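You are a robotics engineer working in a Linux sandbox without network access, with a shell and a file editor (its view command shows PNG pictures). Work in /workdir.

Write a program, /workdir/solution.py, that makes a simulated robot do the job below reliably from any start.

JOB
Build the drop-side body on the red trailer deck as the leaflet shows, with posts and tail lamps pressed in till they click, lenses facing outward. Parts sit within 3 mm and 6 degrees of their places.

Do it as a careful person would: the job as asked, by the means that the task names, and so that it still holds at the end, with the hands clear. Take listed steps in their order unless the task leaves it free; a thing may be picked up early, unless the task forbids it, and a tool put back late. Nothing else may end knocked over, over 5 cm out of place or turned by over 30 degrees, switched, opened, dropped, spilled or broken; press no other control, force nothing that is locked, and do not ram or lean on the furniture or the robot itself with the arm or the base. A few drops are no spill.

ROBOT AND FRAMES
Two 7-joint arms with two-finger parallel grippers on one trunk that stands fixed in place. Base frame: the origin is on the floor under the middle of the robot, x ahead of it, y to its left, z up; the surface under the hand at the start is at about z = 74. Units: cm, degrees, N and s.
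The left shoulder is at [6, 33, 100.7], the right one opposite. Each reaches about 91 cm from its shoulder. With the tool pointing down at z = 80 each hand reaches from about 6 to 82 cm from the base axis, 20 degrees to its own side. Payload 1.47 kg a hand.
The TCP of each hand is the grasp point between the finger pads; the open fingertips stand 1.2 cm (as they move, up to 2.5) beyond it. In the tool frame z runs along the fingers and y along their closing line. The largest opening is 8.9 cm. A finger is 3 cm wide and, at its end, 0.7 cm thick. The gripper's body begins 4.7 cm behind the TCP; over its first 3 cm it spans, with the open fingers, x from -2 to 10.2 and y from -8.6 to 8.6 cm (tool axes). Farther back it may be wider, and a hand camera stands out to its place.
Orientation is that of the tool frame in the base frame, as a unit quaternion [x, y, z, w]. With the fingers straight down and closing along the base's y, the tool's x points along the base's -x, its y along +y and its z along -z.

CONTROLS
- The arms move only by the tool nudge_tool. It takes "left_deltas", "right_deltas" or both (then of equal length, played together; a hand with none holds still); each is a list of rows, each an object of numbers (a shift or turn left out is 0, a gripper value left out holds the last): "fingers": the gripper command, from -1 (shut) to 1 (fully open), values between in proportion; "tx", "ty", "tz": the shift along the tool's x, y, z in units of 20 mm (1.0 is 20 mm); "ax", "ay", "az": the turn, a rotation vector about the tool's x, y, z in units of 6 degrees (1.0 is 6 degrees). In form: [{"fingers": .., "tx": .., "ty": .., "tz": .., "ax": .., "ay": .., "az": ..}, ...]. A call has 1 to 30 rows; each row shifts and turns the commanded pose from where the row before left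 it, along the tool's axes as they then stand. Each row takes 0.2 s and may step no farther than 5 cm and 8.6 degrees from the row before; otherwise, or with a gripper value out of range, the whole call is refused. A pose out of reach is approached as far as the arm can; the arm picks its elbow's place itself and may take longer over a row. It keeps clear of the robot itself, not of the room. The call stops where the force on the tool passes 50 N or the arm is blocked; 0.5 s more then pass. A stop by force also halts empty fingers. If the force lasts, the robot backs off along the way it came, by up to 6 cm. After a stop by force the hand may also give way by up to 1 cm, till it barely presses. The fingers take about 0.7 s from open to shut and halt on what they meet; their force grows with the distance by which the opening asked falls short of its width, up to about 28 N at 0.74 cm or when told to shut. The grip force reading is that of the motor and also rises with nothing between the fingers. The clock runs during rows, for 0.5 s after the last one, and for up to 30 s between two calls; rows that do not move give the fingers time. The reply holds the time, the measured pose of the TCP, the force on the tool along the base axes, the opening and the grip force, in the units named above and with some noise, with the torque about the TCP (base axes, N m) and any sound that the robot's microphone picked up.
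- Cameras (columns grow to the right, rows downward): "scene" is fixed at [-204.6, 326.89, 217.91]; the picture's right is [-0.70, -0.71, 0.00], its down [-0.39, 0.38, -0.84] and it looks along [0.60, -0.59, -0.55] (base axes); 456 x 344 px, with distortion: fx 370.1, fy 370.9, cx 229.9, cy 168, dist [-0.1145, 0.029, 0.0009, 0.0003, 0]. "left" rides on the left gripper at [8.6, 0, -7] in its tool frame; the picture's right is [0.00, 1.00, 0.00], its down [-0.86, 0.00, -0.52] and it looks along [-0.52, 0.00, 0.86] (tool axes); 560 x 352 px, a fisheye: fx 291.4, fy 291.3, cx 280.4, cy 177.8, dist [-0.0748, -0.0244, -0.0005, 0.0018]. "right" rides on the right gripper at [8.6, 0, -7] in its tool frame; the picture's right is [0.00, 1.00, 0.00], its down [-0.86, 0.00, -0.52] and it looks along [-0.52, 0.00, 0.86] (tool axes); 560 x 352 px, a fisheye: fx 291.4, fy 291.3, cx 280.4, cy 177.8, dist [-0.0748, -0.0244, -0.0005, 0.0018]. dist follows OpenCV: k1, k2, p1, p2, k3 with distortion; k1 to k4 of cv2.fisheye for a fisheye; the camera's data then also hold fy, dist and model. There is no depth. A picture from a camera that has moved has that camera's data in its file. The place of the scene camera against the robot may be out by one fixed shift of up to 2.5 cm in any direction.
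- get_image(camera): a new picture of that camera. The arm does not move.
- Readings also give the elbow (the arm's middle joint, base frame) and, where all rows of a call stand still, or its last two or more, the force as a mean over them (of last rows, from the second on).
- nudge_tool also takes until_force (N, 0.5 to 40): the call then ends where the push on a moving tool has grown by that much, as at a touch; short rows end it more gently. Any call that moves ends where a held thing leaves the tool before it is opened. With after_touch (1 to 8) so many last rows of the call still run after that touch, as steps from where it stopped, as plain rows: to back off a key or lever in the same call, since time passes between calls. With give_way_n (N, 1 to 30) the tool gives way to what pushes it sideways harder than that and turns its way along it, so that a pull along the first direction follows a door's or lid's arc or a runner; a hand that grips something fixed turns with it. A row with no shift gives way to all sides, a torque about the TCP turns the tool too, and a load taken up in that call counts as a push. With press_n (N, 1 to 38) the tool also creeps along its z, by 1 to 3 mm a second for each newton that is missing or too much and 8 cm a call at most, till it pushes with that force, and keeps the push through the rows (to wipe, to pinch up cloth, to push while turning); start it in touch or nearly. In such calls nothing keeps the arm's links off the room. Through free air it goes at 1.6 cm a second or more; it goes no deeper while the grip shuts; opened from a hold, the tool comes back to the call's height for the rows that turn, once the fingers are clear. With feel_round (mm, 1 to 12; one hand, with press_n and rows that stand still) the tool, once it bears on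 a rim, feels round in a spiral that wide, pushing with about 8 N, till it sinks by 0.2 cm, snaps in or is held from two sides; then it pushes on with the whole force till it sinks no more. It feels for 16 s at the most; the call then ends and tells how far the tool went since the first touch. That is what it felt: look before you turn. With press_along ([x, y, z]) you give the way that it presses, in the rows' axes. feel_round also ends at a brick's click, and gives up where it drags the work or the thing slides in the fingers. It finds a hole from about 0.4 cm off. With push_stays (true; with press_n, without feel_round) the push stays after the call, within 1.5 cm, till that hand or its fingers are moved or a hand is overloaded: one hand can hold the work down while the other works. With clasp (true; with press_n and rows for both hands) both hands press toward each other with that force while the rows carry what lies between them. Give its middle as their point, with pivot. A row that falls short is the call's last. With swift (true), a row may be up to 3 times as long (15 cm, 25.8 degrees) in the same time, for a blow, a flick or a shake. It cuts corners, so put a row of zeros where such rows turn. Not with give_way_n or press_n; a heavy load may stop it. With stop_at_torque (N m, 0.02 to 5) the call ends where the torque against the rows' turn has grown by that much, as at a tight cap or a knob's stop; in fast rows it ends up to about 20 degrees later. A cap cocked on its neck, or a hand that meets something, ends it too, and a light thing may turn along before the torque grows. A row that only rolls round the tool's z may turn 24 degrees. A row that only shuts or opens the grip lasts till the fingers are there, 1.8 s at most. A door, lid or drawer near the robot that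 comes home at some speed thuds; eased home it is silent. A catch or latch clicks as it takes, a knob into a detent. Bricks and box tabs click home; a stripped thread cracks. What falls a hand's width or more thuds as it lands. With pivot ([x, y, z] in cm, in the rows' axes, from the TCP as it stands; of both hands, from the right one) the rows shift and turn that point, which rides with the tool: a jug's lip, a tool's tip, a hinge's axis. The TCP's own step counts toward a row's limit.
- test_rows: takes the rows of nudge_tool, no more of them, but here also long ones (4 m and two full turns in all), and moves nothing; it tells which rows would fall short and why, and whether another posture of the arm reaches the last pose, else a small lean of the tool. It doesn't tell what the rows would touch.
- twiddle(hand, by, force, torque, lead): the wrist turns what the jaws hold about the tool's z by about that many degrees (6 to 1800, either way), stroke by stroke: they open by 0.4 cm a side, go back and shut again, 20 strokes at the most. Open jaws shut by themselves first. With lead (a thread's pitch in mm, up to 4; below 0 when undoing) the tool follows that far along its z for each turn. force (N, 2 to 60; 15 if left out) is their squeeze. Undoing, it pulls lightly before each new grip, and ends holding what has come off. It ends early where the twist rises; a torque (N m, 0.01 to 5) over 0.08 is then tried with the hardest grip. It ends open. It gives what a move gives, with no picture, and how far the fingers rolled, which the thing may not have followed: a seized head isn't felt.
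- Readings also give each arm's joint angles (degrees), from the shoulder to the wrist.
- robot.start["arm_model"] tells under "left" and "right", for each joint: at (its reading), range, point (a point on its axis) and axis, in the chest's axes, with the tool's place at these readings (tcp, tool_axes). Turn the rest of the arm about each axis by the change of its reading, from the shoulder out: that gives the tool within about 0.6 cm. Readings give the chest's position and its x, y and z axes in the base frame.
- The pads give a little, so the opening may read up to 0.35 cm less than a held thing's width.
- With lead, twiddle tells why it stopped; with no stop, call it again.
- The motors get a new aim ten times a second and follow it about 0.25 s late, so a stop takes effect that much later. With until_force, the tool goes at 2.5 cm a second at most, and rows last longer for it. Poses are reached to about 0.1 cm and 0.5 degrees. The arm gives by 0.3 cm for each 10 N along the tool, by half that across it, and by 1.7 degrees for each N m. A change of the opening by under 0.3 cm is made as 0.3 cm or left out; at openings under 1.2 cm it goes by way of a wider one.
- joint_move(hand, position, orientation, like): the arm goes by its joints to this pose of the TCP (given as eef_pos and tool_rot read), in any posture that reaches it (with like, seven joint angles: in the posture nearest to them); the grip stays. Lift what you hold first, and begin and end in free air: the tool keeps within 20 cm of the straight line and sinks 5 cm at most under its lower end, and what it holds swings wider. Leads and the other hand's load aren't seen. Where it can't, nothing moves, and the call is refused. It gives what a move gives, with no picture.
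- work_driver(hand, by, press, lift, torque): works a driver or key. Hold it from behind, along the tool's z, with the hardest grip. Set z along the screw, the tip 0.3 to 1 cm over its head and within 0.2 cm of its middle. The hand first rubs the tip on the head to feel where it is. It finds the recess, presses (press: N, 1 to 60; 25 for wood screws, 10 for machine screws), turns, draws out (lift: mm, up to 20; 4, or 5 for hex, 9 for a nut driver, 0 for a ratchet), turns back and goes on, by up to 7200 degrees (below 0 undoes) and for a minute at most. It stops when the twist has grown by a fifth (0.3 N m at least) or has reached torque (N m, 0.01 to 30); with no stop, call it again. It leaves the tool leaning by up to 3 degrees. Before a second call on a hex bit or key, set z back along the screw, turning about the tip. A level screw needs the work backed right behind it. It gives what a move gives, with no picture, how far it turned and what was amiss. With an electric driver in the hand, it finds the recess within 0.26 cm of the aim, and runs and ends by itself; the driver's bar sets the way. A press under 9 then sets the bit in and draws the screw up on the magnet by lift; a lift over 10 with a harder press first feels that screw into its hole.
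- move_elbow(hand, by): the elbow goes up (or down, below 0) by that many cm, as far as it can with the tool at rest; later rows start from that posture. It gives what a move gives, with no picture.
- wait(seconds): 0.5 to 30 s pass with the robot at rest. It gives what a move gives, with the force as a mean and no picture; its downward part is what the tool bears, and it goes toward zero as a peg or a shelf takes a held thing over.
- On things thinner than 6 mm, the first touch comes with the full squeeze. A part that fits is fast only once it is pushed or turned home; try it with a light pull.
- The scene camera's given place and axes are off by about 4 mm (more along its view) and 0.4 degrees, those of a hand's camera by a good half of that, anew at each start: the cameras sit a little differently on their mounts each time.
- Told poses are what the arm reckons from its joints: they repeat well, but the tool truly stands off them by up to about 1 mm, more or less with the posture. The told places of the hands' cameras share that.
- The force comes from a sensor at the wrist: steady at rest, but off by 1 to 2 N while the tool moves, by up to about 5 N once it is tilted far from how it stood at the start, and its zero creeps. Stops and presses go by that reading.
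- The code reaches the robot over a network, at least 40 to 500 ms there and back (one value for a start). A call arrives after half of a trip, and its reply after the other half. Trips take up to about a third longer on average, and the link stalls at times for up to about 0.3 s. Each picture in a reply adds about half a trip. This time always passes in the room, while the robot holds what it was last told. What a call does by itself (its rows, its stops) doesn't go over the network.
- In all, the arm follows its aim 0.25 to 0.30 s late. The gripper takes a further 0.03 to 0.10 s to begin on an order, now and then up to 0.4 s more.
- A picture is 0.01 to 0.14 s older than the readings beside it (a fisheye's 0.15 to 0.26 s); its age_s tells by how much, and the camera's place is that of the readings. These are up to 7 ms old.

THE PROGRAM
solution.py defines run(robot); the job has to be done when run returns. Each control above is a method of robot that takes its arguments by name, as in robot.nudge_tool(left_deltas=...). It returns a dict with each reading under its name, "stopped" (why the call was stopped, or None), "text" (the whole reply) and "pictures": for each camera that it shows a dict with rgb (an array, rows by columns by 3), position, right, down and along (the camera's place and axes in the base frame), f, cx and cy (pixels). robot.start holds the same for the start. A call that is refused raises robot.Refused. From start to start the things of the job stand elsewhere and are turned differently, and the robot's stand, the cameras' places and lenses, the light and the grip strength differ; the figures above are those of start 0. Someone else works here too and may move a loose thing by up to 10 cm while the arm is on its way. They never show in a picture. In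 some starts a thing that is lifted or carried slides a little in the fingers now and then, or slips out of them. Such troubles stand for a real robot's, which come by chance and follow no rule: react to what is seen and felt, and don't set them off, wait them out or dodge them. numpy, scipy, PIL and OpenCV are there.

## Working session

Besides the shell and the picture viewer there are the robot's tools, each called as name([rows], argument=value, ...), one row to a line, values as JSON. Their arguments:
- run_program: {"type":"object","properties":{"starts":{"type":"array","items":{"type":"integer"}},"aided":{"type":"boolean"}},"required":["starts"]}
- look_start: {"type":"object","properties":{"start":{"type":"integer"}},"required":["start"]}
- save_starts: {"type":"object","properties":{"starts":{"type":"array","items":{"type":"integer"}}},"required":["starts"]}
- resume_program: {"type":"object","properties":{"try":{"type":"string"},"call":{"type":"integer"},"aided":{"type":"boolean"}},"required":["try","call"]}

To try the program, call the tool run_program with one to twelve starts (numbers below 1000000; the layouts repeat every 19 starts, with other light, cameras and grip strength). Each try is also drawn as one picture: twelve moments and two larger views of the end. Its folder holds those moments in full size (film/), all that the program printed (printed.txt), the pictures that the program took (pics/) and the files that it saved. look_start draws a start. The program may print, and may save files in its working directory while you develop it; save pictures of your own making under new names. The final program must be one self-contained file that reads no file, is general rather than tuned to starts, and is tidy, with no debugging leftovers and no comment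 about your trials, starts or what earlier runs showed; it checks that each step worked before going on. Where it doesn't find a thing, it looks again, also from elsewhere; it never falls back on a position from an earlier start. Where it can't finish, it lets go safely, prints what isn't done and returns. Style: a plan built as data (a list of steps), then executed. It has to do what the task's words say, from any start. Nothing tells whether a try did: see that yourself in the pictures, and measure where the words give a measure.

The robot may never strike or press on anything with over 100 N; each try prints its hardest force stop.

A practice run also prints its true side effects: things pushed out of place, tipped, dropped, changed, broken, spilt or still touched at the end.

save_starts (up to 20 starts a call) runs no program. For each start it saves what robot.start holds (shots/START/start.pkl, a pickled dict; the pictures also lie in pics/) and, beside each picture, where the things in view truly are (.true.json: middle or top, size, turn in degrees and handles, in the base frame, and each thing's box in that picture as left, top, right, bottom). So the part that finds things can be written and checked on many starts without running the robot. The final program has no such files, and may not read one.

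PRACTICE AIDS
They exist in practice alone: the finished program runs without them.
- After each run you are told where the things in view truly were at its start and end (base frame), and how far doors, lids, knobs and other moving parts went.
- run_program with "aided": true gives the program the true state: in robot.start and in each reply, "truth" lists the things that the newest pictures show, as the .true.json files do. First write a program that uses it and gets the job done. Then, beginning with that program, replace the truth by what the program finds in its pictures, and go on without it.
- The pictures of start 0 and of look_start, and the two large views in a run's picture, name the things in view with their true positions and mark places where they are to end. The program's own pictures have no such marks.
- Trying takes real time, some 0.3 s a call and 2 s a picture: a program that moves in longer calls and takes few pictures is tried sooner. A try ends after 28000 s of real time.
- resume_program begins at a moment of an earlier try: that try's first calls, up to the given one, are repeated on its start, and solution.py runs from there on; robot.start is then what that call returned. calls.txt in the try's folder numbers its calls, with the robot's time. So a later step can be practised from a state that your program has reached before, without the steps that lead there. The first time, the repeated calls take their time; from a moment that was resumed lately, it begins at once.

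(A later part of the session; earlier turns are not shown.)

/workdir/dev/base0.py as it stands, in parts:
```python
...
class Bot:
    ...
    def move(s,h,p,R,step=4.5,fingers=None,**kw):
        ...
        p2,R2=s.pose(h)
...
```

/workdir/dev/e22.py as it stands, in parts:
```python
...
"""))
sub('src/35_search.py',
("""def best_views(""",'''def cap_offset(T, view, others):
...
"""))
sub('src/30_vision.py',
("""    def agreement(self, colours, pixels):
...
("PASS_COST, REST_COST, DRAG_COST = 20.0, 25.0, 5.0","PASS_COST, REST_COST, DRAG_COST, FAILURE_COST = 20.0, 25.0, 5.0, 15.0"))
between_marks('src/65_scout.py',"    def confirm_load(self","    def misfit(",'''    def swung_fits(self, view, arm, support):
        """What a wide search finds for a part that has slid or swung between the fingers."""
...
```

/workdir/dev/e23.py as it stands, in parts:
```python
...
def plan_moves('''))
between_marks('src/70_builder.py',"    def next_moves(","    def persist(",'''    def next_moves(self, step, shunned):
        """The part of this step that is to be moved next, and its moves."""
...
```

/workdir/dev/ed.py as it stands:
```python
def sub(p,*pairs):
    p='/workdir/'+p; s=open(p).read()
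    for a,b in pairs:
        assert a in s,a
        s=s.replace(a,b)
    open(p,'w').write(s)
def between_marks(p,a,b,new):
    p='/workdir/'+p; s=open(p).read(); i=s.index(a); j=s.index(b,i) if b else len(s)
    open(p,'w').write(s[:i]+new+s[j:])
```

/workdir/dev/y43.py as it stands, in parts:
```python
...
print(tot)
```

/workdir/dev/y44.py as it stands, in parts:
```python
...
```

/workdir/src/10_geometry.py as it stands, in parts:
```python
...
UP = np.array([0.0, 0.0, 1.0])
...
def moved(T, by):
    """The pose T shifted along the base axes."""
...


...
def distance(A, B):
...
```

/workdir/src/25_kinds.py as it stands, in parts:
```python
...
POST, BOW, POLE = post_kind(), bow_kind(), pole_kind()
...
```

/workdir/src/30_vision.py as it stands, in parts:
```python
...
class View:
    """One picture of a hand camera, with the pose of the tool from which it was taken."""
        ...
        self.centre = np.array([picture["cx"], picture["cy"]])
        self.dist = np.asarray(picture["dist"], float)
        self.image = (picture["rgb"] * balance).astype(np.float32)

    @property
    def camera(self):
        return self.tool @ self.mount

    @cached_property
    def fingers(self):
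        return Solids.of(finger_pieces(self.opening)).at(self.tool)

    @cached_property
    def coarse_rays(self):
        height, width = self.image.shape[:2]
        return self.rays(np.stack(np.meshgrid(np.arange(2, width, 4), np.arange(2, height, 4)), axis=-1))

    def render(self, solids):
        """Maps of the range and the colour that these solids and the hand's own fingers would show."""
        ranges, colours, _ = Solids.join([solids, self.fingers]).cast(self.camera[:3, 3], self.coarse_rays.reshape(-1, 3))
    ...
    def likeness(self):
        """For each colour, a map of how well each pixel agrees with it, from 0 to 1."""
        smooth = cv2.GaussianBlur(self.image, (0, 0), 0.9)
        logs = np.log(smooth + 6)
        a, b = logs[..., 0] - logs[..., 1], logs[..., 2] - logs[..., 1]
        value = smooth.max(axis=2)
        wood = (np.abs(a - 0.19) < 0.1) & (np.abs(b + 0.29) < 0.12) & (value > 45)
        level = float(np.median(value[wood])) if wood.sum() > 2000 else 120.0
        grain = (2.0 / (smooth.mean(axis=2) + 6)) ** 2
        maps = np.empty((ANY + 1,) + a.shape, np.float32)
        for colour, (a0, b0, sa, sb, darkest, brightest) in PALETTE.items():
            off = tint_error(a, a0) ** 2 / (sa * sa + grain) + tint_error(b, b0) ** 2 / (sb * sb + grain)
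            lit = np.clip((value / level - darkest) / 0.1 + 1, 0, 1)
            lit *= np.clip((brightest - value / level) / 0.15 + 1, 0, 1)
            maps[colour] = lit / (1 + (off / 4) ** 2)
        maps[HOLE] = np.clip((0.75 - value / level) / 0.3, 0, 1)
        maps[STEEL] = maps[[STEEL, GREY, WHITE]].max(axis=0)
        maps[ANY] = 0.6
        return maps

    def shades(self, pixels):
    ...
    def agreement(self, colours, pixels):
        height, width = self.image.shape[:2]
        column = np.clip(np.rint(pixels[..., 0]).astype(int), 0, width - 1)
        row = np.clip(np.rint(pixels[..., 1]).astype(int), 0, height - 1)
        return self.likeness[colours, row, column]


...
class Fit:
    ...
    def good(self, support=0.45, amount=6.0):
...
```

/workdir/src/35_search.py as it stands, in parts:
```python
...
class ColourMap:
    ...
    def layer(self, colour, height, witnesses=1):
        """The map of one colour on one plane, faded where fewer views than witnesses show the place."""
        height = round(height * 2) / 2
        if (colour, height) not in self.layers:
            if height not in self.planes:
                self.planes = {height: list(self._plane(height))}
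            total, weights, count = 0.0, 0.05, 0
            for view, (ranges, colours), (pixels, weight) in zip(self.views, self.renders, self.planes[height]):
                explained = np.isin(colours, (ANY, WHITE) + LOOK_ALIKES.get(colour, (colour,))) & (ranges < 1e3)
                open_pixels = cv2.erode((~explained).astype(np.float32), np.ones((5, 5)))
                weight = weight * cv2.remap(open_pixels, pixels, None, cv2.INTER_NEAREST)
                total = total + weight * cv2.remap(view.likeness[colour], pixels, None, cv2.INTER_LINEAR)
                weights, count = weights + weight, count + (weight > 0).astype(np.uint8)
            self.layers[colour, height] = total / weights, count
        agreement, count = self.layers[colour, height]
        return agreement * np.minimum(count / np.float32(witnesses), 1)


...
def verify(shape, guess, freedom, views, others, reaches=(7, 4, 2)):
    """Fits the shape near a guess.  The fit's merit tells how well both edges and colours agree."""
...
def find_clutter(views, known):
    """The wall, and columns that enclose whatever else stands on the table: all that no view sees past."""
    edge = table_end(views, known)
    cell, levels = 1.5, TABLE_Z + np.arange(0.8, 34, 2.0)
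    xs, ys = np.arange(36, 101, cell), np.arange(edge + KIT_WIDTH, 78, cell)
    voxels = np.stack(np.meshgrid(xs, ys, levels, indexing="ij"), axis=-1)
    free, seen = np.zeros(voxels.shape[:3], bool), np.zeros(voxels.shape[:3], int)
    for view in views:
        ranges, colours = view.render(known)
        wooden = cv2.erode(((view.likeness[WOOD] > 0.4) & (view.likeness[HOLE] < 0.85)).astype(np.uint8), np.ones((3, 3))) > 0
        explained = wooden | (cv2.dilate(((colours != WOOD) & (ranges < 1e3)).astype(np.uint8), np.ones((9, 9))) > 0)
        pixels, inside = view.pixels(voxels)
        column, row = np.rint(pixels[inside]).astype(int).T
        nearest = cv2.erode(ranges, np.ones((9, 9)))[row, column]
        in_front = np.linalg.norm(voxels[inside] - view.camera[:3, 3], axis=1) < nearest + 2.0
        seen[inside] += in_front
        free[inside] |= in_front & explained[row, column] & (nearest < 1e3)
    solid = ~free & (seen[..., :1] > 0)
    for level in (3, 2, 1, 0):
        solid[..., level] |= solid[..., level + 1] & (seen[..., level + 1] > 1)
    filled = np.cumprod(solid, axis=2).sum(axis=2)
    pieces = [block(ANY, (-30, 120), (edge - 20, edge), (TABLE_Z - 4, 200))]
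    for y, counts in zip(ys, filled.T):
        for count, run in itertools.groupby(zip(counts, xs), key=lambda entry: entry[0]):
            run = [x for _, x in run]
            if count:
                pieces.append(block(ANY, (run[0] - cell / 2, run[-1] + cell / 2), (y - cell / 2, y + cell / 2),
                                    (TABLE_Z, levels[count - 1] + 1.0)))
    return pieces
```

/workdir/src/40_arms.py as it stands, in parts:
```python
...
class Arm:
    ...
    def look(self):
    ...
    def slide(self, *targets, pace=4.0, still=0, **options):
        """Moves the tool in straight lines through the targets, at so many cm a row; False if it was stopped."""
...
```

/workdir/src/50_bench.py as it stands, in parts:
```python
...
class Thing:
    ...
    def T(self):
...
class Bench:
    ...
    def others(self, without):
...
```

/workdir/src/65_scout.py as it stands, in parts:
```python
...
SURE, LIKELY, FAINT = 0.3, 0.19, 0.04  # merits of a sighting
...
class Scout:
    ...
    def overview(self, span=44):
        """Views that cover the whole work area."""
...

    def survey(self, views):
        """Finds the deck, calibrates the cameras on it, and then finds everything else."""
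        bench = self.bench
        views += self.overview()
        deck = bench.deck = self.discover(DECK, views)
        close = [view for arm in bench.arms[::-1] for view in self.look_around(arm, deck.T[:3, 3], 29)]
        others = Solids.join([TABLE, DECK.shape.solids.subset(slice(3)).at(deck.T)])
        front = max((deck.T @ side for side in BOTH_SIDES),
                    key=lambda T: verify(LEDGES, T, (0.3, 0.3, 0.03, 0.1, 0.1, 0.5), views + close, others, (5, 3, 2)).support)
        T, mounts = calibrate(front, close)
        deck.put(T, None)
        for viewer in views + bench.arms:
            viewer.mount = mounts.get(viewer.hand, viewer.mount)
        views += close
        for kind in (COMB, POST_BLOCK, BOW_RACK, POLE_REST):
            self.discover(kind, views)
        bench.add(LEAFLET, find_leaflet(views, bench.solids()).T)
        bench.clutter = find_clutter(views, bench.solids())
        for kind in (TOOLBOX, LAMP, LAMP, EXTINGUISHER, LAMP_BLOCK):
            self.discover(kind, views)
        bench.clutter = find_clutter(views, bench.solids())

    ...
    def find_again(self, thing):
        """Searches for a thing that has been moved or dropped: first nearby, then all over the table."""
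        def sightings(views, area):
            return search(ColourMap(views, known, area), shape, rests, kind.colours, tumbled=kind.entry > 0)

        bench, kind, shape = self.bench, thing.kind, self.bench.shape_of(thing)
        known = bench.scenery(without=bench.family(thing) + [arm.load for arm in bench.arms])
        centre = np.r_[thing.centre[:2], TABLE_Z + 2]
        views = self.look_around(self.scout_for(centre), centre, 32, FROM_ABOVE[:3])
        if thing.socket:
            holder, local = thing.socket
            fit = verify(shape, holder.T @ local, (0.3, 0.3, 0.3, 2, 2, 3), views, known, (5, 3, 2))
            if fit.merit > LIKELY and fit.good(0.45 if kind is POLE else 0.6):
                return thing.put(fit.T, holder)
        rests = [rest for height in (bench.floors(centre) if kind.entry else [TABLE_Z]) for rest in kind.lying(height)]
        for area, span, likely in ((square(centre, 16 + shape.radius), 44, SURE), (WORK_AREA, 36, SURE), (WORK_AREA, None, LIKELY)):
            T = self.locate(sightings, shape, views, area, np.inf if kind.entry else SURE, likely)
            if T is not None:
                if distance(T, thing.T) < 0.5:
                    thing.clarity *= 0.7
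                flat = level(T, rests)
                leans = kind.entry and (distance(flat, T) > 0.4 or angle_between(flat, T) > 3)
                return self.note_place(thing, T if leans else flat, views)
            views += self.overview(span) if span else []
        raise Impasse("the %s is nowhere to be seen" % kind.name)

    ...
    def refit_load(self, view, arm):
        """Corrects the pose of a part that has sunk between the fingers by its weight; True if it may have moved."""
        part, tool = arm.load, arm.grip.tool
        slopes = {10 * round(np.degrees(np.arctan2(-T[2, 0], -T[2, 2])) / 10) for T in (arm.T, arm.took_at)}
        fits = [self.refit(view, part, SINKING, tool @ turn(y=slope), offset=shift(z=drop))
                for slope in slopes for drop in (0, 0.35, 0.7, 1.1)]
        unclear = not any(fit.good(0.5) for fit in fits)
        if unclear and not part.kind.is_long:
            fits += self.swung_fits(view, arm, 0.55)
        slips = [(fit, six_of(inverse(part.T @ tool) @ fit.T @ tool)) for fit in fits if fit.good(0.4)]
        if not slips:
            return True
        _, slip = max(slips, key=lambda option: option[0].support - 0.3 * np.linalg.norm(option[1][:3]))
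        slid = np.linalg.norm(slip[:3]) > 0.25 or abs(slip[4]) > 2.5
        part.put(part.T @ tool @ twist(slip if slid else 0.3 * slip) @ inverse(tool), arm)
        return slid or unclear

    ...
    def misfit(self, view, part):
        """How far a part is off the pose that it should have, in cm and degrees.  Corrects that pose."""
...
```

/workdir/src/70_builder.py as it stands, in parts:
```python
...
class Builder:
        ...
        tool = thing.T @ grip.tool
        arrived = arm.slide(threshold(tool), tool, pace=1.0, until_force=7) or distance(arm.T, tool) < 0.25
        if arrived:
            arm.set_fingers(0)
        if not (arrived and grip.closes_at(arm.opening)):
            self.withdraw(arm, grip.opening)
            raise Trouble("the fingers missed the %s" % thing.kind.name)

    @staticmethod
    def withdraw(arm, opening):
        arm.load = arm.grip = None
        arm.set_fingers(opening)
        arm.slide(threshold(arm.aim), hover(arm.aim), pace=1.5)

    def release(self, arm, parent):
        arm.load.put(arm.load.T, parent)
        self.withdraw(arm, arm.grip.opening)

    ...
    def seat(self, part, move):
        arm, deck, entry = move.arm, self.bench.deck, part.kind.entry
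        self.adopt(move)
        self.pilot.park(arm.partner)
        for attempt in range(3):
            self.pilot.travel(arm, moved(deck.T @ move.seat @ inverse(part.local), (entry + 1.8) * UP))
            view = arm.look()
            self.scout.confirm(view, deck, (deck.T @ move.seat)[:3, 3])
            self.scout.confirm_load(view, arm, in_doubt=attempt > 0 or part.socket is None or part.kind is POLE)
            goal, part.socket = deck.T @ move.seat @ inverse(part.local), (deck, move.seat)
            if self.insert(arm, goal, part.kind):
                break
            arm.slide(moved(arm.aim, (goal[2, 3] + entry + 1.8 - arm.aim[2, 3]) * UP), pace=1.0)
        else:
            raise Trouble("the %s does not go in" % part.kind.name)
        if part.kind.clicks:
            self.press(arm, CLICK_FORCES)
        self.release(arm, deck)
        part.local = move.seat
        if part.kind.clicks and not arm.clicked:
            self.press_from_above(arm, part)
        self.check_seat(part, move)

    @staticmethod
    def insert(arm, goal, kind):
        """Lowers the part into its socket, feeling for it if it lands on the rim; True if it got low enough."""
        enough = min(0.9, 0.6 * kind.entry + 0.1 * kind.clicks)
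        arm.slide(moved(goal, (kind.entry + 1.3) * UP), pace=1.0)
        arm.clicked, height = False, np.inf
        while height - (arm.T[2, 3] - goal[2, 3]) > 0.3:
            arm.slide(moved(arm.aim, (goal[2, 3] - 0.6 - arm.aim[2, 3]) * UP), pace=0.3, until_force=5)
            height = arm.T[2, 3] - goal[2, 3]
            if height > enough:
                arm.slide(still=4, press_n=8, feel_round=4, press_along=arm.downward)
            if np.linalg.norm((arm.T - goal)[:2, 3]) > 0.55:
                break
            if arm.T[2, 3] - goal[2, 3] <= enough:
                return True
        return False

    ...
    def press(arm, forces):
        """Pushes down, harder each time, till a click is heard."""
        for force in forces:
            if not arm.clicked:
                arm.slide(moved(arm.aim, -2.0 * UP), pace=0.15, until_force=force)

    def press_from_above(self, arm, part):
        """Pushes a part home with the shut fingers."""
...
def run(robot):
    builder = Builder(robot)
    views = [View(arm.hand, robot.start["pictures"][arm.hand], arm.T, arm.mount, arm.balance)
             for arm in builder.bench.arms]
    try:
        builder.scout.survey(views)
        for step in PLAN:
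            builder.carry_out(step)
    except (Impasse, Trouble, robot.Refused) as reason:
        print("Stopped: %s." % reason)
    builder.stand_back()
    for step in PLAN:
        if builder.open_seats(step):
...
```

```bash
cd /workdir && grep -h -A4 "slide u26.*[0-9] *snap" runs/027_start38/log.txt runs/027_start43/log.txt runs/027_start44/log.txt | cut -c1-180 | head -70; sed -n 56,62p runs/027_start42/calls.txt | cut -c1-400
```

```text
   #163 t362 r slide u26 [54.57 10.41 83.48] e [0.06 0.20 1.51] 0.5 F [-7. -5. 20.] w1.59  snap
   #164 t363 r fing3.2 [54.63 10.45 83.45] e [0.06 0.04 -0.03] 0.3 F [-0. -0.  0.] w3.25  
   #165 t365 r slide [52.42 10.18 89.97] e [-0.07 -0.12 -1.51] 0.3 F [-0. -0.  0.] w3.25  
== resume at 165
TAKE post right lean 0 at [68.78 -44.71 76.01] real 547
--
   #179 t399 r slide u26 [54.39 -5.67 83.21] e [0.03 0.16 1.22] 0.1 F [-9. -4. 21.] w1.59  snap
   #180 t400 r fing3.2 [54.44 -5.63 83.14] e [0.05 0.04 -0.07] 0.1 F [-0. -0.  0.] w3.25  
   #181 t402 r slide [52.34 -5.85 90.00] e [-0.00 -0.14 -1.21] 0.1 F [-0. -0. -0.] w3.25  
== resume at 181
TAKE post right lean 0 at [69.37 -39.98 76.02] real 595
--
   #211 t474 r slide u26 [70.16 -22.01 83.63] e [0.10 0.09 1.56] 0.1 F [-8. -0. 22.] w1.64  snap
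   #212 t476 r fing3.2 [70.19 -21.95 83.59] e [0.03 0.06 -0.04] 0.3 F [-0.  0.  0.] w3.16  
   #213 t478 r slide [67.78 -22.07 89.96] e [-0.21 -0.05 -1.67] 0.4 F [-1. -0. -0.] w3.16  
== resume at 213
TAKE post right lean 15 at [73.46 -45.38 76.04] real 699
--
   #228 t515 r slide u26 [70.40 -5.80 83.80] e [0.09 0.09 1.49] 0.4 F [-7. -3. 20.] w1.59  snap
   #229 t516 r fing3.2 [70.39 -5.81 83.79] e [-0.01 -0.01 -0.01] 0.0 F [-0. -0.  0.] w3.25  
   #230 t518 r slide [68.19 -7.17 89.99] e [-0.12 -0.06 -1.63] 0.6 F [-0. -0. -0.] w3.25  
== resume at 230
TAKE post right lean 30 at [74.10 -40.67 76.05] real 751
--
   #245 t556 r slide u26 [70.74 10.03 84.40] e [0.09 0.09 1.84] 0.7 F [-10.  -6.  20.] w1.59  snap
   #246 t558 r fing3.2 [70.62 10.02 84.41] e [-0.12 -0.01 0.01] 0.5 F [-1.  1. -0.] w3.25  
   #247 t560 r slide [66.15 9.95 89.90] e [-0.01 -0.04 -1.78] 0.6 F [-1.  0. -0.] w3.25  
== resume at 247
TAKE side panel left lean 0 at [65.89 37.28 74.76] real 805
--
   #104 t236 r slide u26 [65.16 -17.26 81.95] e [0.23 -0.01 1.55] 0.6 F [-10.  -4.  24.] w3.40  snap
   #105 t237 r fing5.0 [65.15 -17.24 81.86] e [-0.01 0.02 -0.09] 0.2 F [ 0. -0.  0.] w5.00  
   #106 t240 r slide [62.94 -17.33 88.51] e [-0.05 -0.02 -1.44] 0.6 F [0. 0. 0.] w5.00  
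== resume at 106
TAKE fire extinguisher left lean 0 at [57.25 23.65 74.00] real 436
--
   #87 t243 r slide u26 [68.07 -21.48 81.40] e [0.04 0.17 1.25] 0.2 F [-22.  -6.  30.] w3.40  snap
   #88 t246 r fing5.0 [68.04 -21.49 81.37] e [-0.03 -0.01 -0.03] 0.2 F [0. 0. 0.] w5.00  
   #89 t248 r slide [66.26 -21.19 87.70] e [0.13 0.26 -1.70] 0.7 F [0. 0. 0.] w5.00  
== resume at 89
TAKE fire extinguisher left lean 0 at [59.12 41.47 74.00] real 444
--
   #204 t528 r slide u26 [72.52 -2.48 84.17] e [0.04 0.01 1.88] 0.5 F [-11.  -5.  22.] w1.60  snap
   #205 t530 r fing3.2 [72.47 -2.49 84.17] e [-0.05 -0.01 0.00] 0.4 F [0. 1. 0.] w3.20  
   #206 t532 r slide [69.17 -2.32 90.06] e [-0.03 0.03 -1.93] 0.3 F [ 1.  1. -0.] w3.24  
== resume at 206
TAKE post right lean 45 at [78.76 -44.37 76.08] real 780
--
   #220 t564 r slide u26 [71.96 13.70 81.98] e [0.10 0.02 1.79] 1.5 F [-13.  -8.  18.] w1.60  snap
   #221 t566 r fing3.2 [71.87 13.70 81.97] e [-0.09 0.00 -0.01] 0.7 F [ 0.  1. -1.] w3.24  
   #222 t568 r slide [66.44 14.00 86.72] e [0.08 -0.10 -1.70] 1.4 F [ 0.  1. -1.] w3.24  
== resume at 222
TAKE side panel left lean 0 at [66.36 33.01 74.80] real 824
56 127.3 s nudge_tool
57 129.9 s nudge_tool
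58 133.4 s nudge_tool
59 136.9 s nudge_tool
60 138.9 s nudge_tool
61 141.0 s nudge_tool
62 142.4 s nudge_tool
```

```bash
cd /workdir && grep -h " p8 " runs/02[3-7]_*/log.txt | sed -E 's/.* w[0-9.]+ //; s/[0-9.]+/N/g' | sort | uniq -c | sort -rn | head -20; cd dev; python y44.py; python y43.py | grep -E "lamp|post|guish|olbox|Counter"
```

```text
    125 stopped in row N (right): it sank and bears again, or is held from two sides; cp is now the measured one 
     41 stopped in row N (left): it sank and bears again, or is held from two sides; cp is now the measured one 
     40  
      3 stopped in row N (right): it sank and bears again, or is held from two sides; cp is now the measured one snap
tail lamp 0.23 0.45 0.52 0.71>0.1F 0.72>0.0n 0.73>0.2F 0.80>0.1n 0.80>0.2F 0.80>0.2n 0.85 0.86>0.2F 0.87>0.3F 0.87>0.1F 0.89>0.2F 0.91>0.2F 0.93>0.2F 0.93 0.94>0.3F 0.94>0.3F 0.94>0.3F 0.95 0.95>0.4n 0.95>0.2F 0.96>0.3F 0.97>0.3F 0.97>0.1F 1.00>0.3F 1.00>0.4F 1.01>0.4F 1.02>0.4F 1.03>0.4n 1.03>0.3F 1.05>0.3F 1.08>0.5F 1.08>0.3F 1.09>0.4F 1.09>0.4F 1.11>0.5F 1.12>0.3F 1.13>0.5F 1.13>0.5F 1.14>0.5F 1.14>0.3F 1.15>0.4F 1.17>0.5F 1.19>0.5F 1.21>0.5F 1.37
post 0.13 0.17 0.18 0.18 0.18 0.18 0.18 0.18 0.18 0.19 0.19 0.19 0.19 0.19 0.20 0.20 0.20 0.20 0.20 0.21 0.21 0.21 0.22 0.23 0.24 0.24 0.25 0.26 0.26 0.27 0.27 0.28 0.28 0.28 0.29 0.31 0.32 0.34 0.37 0.43 0.90>0.1n 0.98>-0.0F 1.05>0.1F 1.07>0.0F 1.07>0.1F 1.08 1.09>0.1F 1.10>0.0F 1.11>0.1F 1.11>0.2F 1.12>0.2F 1.12>0.2F 1.12>0.2F 1.12>0.2F 1.12>0.1F 1.13>0.0F 1.13>0.1n 1.13>0.2F 1.13>0.2F 1.14>0.1F 1.14 1.14>0.2F 1.15>0.1F 1.15>0.2F 1.15>0.1n 1.15>0.2F 1.16>0.2F 1.16>0.2F 1.17>0.1n 1.17>0.2F 1.17>0.1n 1.18>0.2F 1.18>0.1F 1.18>0.1S 1.19>0.1n 1.19>0.1F 1.19>0.2F 1.19>0.2F 1.19>0.2F 1.19>0.2F 1.20>0.2F 1.20>0.1F 1.20>0.2F 1.20>0.2F 1.21>0.2F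 1.21>0.2F 1.21>0.2F 1.21>0.2F 1.21>0.2F 1.21>0.2F 1.21>0.2F 1.21>0.2F 1.22>0.2F 1.22>0.2F 1.23>0.2F 1.23>0.2F 1.23>0.2F 1.23>0.2n 1.23>0.2F 1.23>0.2F 1.23>0.2F 1.24>0.2F 1.24>0.2F 1.24>0.2F 1.24>0.2F 1.25>0.2F 1.26>0.2F 1.26>0.3F 1.26>0.2F 1.26>0.2F 1.26>0.2F 1.28>0.1S 1.29>0.2F 1.29>0.2F 1.30>0.3F 1.31>0.3F 1.31>0.3F 1.32>0.3F 1.32>0.3F 1.32>0.2S 1.32>0.3F 1.32>0.2F 1.33>0.3F 1.35>0.2F 1.36>0.3F 1.39>0.4F 1.41>0.3F 1.41>0.3n 1.43>0.2F 1.46>0.4F 1.48>0.3F 1.50>0.4F
fire extinguisher -0.01 0.01 0.02 0.04 0.04 0.05 0.05 0.06 0.07 0.07 0.08 0.09 0.10 0.11 0.11 0.12 0.15 0.15 0.18 0.72>0.1F 0.75>0.0F 0.76>-0.1n 0.85>0.1F
toolbox 0.01 0.02 0.04 0.05 0.05 0.06 0.06 0.10 0.10 0.10 0.11 0.12 0.13 0.13 0.42 0.83>0.1F 0.84>0.1F 0.85>0.1F 0.86>0.1F 0.87>0.1F 0.91>0.1F 0.94>0.1F
021/1 OFFE l lamp l43 < l0 x-0.27 z0.22 a-0.8 
021/1 TAKE l lamp r47 < l43 x0.06 z-0.14 a5.7 
023/28 SEAT l lamp r15 < r56 x-0.45 z0.32 a1.3  True [0.13 0.03 0.53] snap
023/29 SEAT l lamp r0 < r47 x-0.02 z0.26 a-0.7  True [0.07 0.06 0.26] snap
023/29 SEAT post r0 < r0 x0.00 z0.26 a-0.2  feel True [0.19 -0.00 0.16] snap
023/30 SEAT l lamp l15 < l56 x-0.08 z0.27 a-1.7  feel True [0.02 0.22 0.06] snap
023/30 SEAT post r15 < r15 x-0.23 z0.26 a0.9  feel True [-0.06 -0.24 -0.06] snap
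026/20 SEAT l lamp r0 < r47 x-0.35 z0.40 a2.2  feel True [-0.01 0.48 -0.09] snap
026/20 SEAT post r0 < r0 x-0.01 z0.31 a0.7  True [0.00 0.11 0.77] snap
026/33 REST l lamp l0 < l0 x-0.12 z0.26 a-10.3 
026/33 SEAT post r15 < r15 x-0.11 z0.32 a1.5  True [0.10 0.02 -0.07] snap
026/36 SEAT l lamp r15 < r69 x-0.90 z0.73 a13.6  True [0.01 -0.01 0.64] snap
026/36 SEAT post r15 < r15 x-0.09 z0.25 a0.2  snap feel True [-0.01 -0.11 -0.17]
026/37 OFFE l lamp l49 < l0 x-0.24 z0.07 a-0.3 
026/37 SEAT post r15 < r15 x-0.08 z0.26 a1.1  True [0.05 0.00 -0.07] snap
026/45 OFFE l lamp r43 < r0 x-0.10 z0.24 a-0.2 
026/45 SEAT post r15 < r15 x-0.08 z0.25 a0.0  True [0.05 0.01 0.03] snap
027/42 SEAT l lamp l15 < l56 x-0.58 z0.44 a2.3  True [0.03 -0.07 0.49] TROUBLE the tail lamp is not i
027/43 OFFE l lamp l43 < l0 x0.09 z-0.32 a4.3 
027/44 OFFE l lamp l43 < l0 x-0.29 z0.19 a-1.3 
027/44 SEAT post r15 < r15 x-0.12 z0.32 a0.5  True [0.01 0.01 0.82] snap
027/47 OFFE l lamp l49 < l0 x-0.21 z0.24 a0.1 
027/47 SEAT post r15 < r15 x-0.12 z0.31 a0.8  feel True [-0.06 0.09 0.13] snap
027/49 SEAT l lamp l15 < l56 x-0.42 z0.30 a1.7  True [0.02 -0.03 0.65] TROUBLE the tail lamp is not i
027/55 SEAT post r0 < r0 x-0.03 z0.29 a0.3  True [0.02 0.03 0.08] snap
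027/55 SEAT post r15 < r15 x-0.06 z0.25 a0.2  True [0.00 0.00 0.02] snap
Counter({'post': 135, 'l': 112, 'panel': 92, 'of': 65, 'ilgate': 40, 'dboard': 30, 'e': 26, 'oolbox': 24, 'uisher': 23})
```

```bash
cd /workdir && cat > dev/e24.py <<'E'
from ed import *
sub('src/30_vision.py',
('''    @cached_property
    def likeness(self):
        """For each colour, a map of how well each pixel agrees with it, from 0 to 1."""
''','''    def likeness(self, colour):
        """A map of how well each pixel agrees with a colour, from 0 to 1."""
        return self._likenesses[colour] / np.float32(255)

    @cached_property
    def _likenesses(self):
'''),
('''        maps[ANY] = 0.6
        return maps
''','''        maps[ANY] = 0.6
        return np.rint(255 * maps).astype(np.uint8)
'''),
('return self.likeness[colours, row, column]','return self._likenesses[colours, row, column] / 255'))
sub('src/35_search.py',('view.likeness[colour]','view.likeness(colour)'),('view.likeness[WOOD]','view.likeness(WOOD)'),('view.likeness[HOLE]','view.likeness(HOLE)'))
sub('src/65_scout.py',
('''    def survey(self, views):
        """Finds the deck, calibrates the cameras on it, and then finds everything else."""
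        bench = self.bench
        views += self.overview()
''','''    def survey(self, pictures):
        """Finds the deck, calibrates the cameras on it, and then finds everything else."""
        bench = self.bench
        views = [View(arm.hand, pictures[arm.hand], arm.T, arm.mount, arm.balance) for arm in bench.arms]
        views += self.overview()
'''),
('''        if thing.socket:
            holder, local = thing.socket
            fit = verify(shape, holder.T @ local, (0.3, 0.3, 0.3, 2, 2, 3), views, known, (5, 3, 2))
            if fit.merit > LIKELY and fit.good(0.45 if kind is POLE else 0.6):
''','''        if thing.socket:
            holder, local = thing.socket
            fit = verify(shape, holder.T @ local, (0.3, 0.3, 0.3, 2, 2, 3), views, known, (5, 3, 2))
            taken = any(other.kind is kind and distance(other.T, fit.T) < 1 for other in bench.others([thing]))
            if not taken and fit.merit > LIKELY and fit.good(0.45 if kind is POLE else 0.6):
'''),
('''        slopes = {10 * round(np.degrees(np.arctan2(-T[2, 0], -T[2, 2])) / 10) for T in (arm.T, arm.took_at)}
''','''        slopes = {max(-20, round(np.degrees(np.arctan2(-T[2, 0], -T[2, 2])), -1)) for T in (arm.T, arm.took_at)}
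'''))
sub('src/70_builder.py',
('''    views = [View(arm.hand, robot.start["pictures"][arm.hand], arm.T, arm.mount, arm.balance)
             for arm in builder.bench.arms]
''',''),
('builder.scout.survey(views)','builder.scout.survey(robot.start["pictures"])'),
('''            if self.insert(arm, goal, part.kind):
''','''            sag = max(0.0, (goal - deck.T @ move.seat @ move.grip.tool)[2, 3]) if part.kind.clicks else 0.0
            if self.insert(arm, goal, part.kind, sag):
'''),
('''        part.local = move.seat
        if part.kind.clicks and not arm.clicked:
            self.press_from_above(arm, part)
''','''        part.local = move.seat
        if part.kind.clicks and not arm.clicked:
            self.scout.misfit(arm.look(), part)
            self.press_from_above(arm, part)
            part.local = move.seat
'''),
('arm.slide(moved(arm.aim, -2.0 * UP), pace=0.15, until_force=force)','arm.slide(moved(arm.aim, -4.0 * UP), pace=0.15, until_force=force)'))
between_marks('src/70_builder.py','''    def insert(arm, goal, kind):''','''    @staticmethod
    def press(''','''    def insert(arm, goal, kind, sag):
        """Lowers the part into its socket, feeling for it if it lands on the rim; True if it got low enough.

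        The part seems to have sunk in the fingers by sag; that counts only once the socket has been felt.
        """
        def height():
            return arm.T[2, 3] - goal[2, 3]

        enough = min(0.9, 0.6 * kind.entry + 0.1 * kind.clicks)
        arm.slide(moved(goal, (kind.entry + 1.3) * UP), pace=1.0)
        arm.clicked, landed = False, np.inf
        while landed - height() > 0.3:
            arm.slide(moved(arm.aim, (goal[2, 3] - 0.6 - arm.aim[2, 3]) * UP), pace=0.3, until_force=5)
            landed = height()
            if landed + sag > enough:
                arm.slide(still=4, press_n=8, feel_round=4, press_along=arm.downward)
            if np.linalg.norm((arm.T - goal)[:2, 3]) > 0.55:
                break
            if height() + (0 if "sank" in str(arm.stopped) else sag) <= enough:
                return True
        return False

''')
E
cd dev && python e24.py && grep -n "likeness\[" *.py | head; cd .. && ./build.sh dev/trace.py; for r in 48 50 55; do echo == $r; grep -n -B12 -A4 -E "met something|no clear way" runs/027_start$r/log.txt | cut -c1-190 | head -60; done
```

```text
e24.py:18:('return self.likeness[colours, row, column]','return self._likenesses[colours, row, column] / 255'))
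e24.py:19:sub('src/35_search.py',('view.likeness[colour]','view.likeness(colour)'),('view.likeness[WOOD]','view.likeness(WOOD)'),('view.likeness[HOLE]','view.likeness(HOLE)'))
y30.py:14:ims+=[np.dstack([(255*vs[i].likeness[c]).astype(np.uint8)]*3) for i,c in((5,RED),(5,GREY),(1,RED),(1,GREY))]
2534 solution.py
== 48
== 50
== 55
485-  fit panel comb [-0.01 0.02 -0.02 0.00 -0.01 0.01] 0.68 375
486-  fit tailgate [-0.01 0.03 -0.00 0.19 0.01 0.04] 0.65 82
487-   #320 t779 l slide u7 [75.94 25.39 80.21] e [0.00 0.02 0.06] 0.3 F [0. 0. 1.] w2.16  
488-   #321 t780 l fing0.0 [75.93 25.41 80.19] e [-0.01 0.04 0.04] 0.1 F [1. 0. 0.] w0.60  
489-   #322 t782 l slide [75.92 25.40 83.10] e [-0.02 0.03 -0.05] 0.1 F [ 0.  0. -0.] w0.60  
490-SEAT tailgate left lean 15 at [28.86 -22.69 78.53] real 1179
491-   #323 t784 l slide [75.91 25.41 93.25] e [-0.03 0.04 -0.04] 0.3 F [ 0.  0. -1.] w0.60  
492-   #324 t786 l swing [29.09 -18.24 93.36] e [-0.02 -0.00 0.08] 0.2 F [0. 0. 0.] w0.60  
493-   #325 t788 l slide u7 [29.14 -18.22 91.11] e [0.03 0.02 0.03] 0.2 F [0. 0. 0.] w0.60  
494-   #326 look l 060
495-  fit deck [0.21 -0.05 -0.02 -0.00 -0.01 0.04] 0.84 761
496-  fit load [-0.11 -0.00 0.29 0.01 0.05 0.01] 0.00 0
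497:  TROUBLE there is no clear way for the right hand
498-   #327 t792 r swing [40.77 -23.33 97.01] e [0.04 0.02 0.04] 0.4 F [-1.  1.  2.] w2.20  
499-   #328 t794 r fing8.9 [40.74 -23.35 96.99] e [0.01 0.00 0.02] 0.1 F [-1.  1.  2.] w8.88  
500-   #329 look r 061
501-  fit deck [-0.19 0.06 0.01 -0.10 0.03 -0.05] 0.86 440
--
630-   #406 t979 r swing [48.36 -36.46 97.74] e [0.00 -0.00 0.02] 0.3 F [-0. -0. -0.] w2.64  
631-   #407 t982 r slide u7 [48.32 -36.46 93.50] e [-0.04 -0.00 0.04] 0.1 F [-0.  0. -0.] w2.64  
632-   #408 look r 078
633-  fit roof bow [-0.30 -0.11 0.00 -0.00 -0.00 2.98] 0.75 109
634-   #409 t987 r slide u7 [51.02 -35.68 85.61] e [0.01 0.05 0.00] 0.2 F [-0. -0. -0.] w2.64  
635-   #410 t989 r fing0.0 [51.01 -35.70 85.65] e [0.00 0.03 0.04] 0.2 F [-0.  0. -0.] w1.00  
636-   #411 t990 r slide [51.02 -35.75 88.60] e [0.01 -0.02 -0.01] 0.1 F [-0.  0. -1.] w1.00  
637-SEAT roof bow right lean 15 at [28.84 -22.78 83.63] real 1529
638-   #412 t993 r slide [51.02 -35.73 105.69] e [0.01 -0.00 0.00] 0.1 F [-0.  0. -1.] w1.00  
639-   #413 t995 r swing [28.80 -22.82 103.28] e [-0.03 0.02 -0.02] 0.1 F [-1.  1. -1.] w1.00  
640-   #414 t1000 r slide u7 [28.92 -22.91 95.45] e [0.09 -0.07 0.27] 0.3 F [-1.  0.  0.] w1.00 stopped in row 3 (right): UF 
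641-   #415 t1002 r slide [28.83 -22.82 103.31] e [-0.00 0.02 0.01] 0.2 F [-1.  0. -1.] w1.00  
642:  TROUBLE the right hand met something on its way
643-== resume at 415
644-SEAT roof bow right lean 15 at [28.84 -22.78 83.63] real 1555
645-   #416 t1007 r swing [28.87 -22.79 103.29] e [0.03 -0.03 -0.01] 0.2 F [-0.  0.  0.] w1.00  
646-   #417 t1011 r slide u7 [28.90 -22.72 95.43] e [0.06 0.04 0.25] 0.2 F [-0.  2.  4.] w1.00  
647-   #418 t1012 r slide u7 [28.81 -22.82 95.02] e [-0.03 -0.06 -0.16] 0.2 F [0. 0. 1.] w1.00  
648-   #419 look r 079
649-  fit deck [0.02 -0.00 0.00 0.01 -0.00 0.05] 0.84 647
650-  fit load [-0.05 0.00 0.31 -0.06 0.37 0.10] 0.00 0
651:  TROUBLE there is no clear way for the left hand
652:  TROUBLE there is no clear way for the left hand
653:  TROUBLE there is no clear way for the left hand
654-   #420 t1017 l swing [40.14 -19.54 99.11] e [-0.05 -0.02 -0.02] 0.2 F [ 0. -0.  0.] w2.08  
655-   #421 t1019 l fing8.9 [40.17 -19.52 99.15] e [-0.02 -0.00 0.02] 0.1 F [0. 0. 0.] w8.88  
656-   #422 look l 080
657-  fit deck [0.22 0.03 0.07 -0.04 0.12 -0.06] 0.80 481
```

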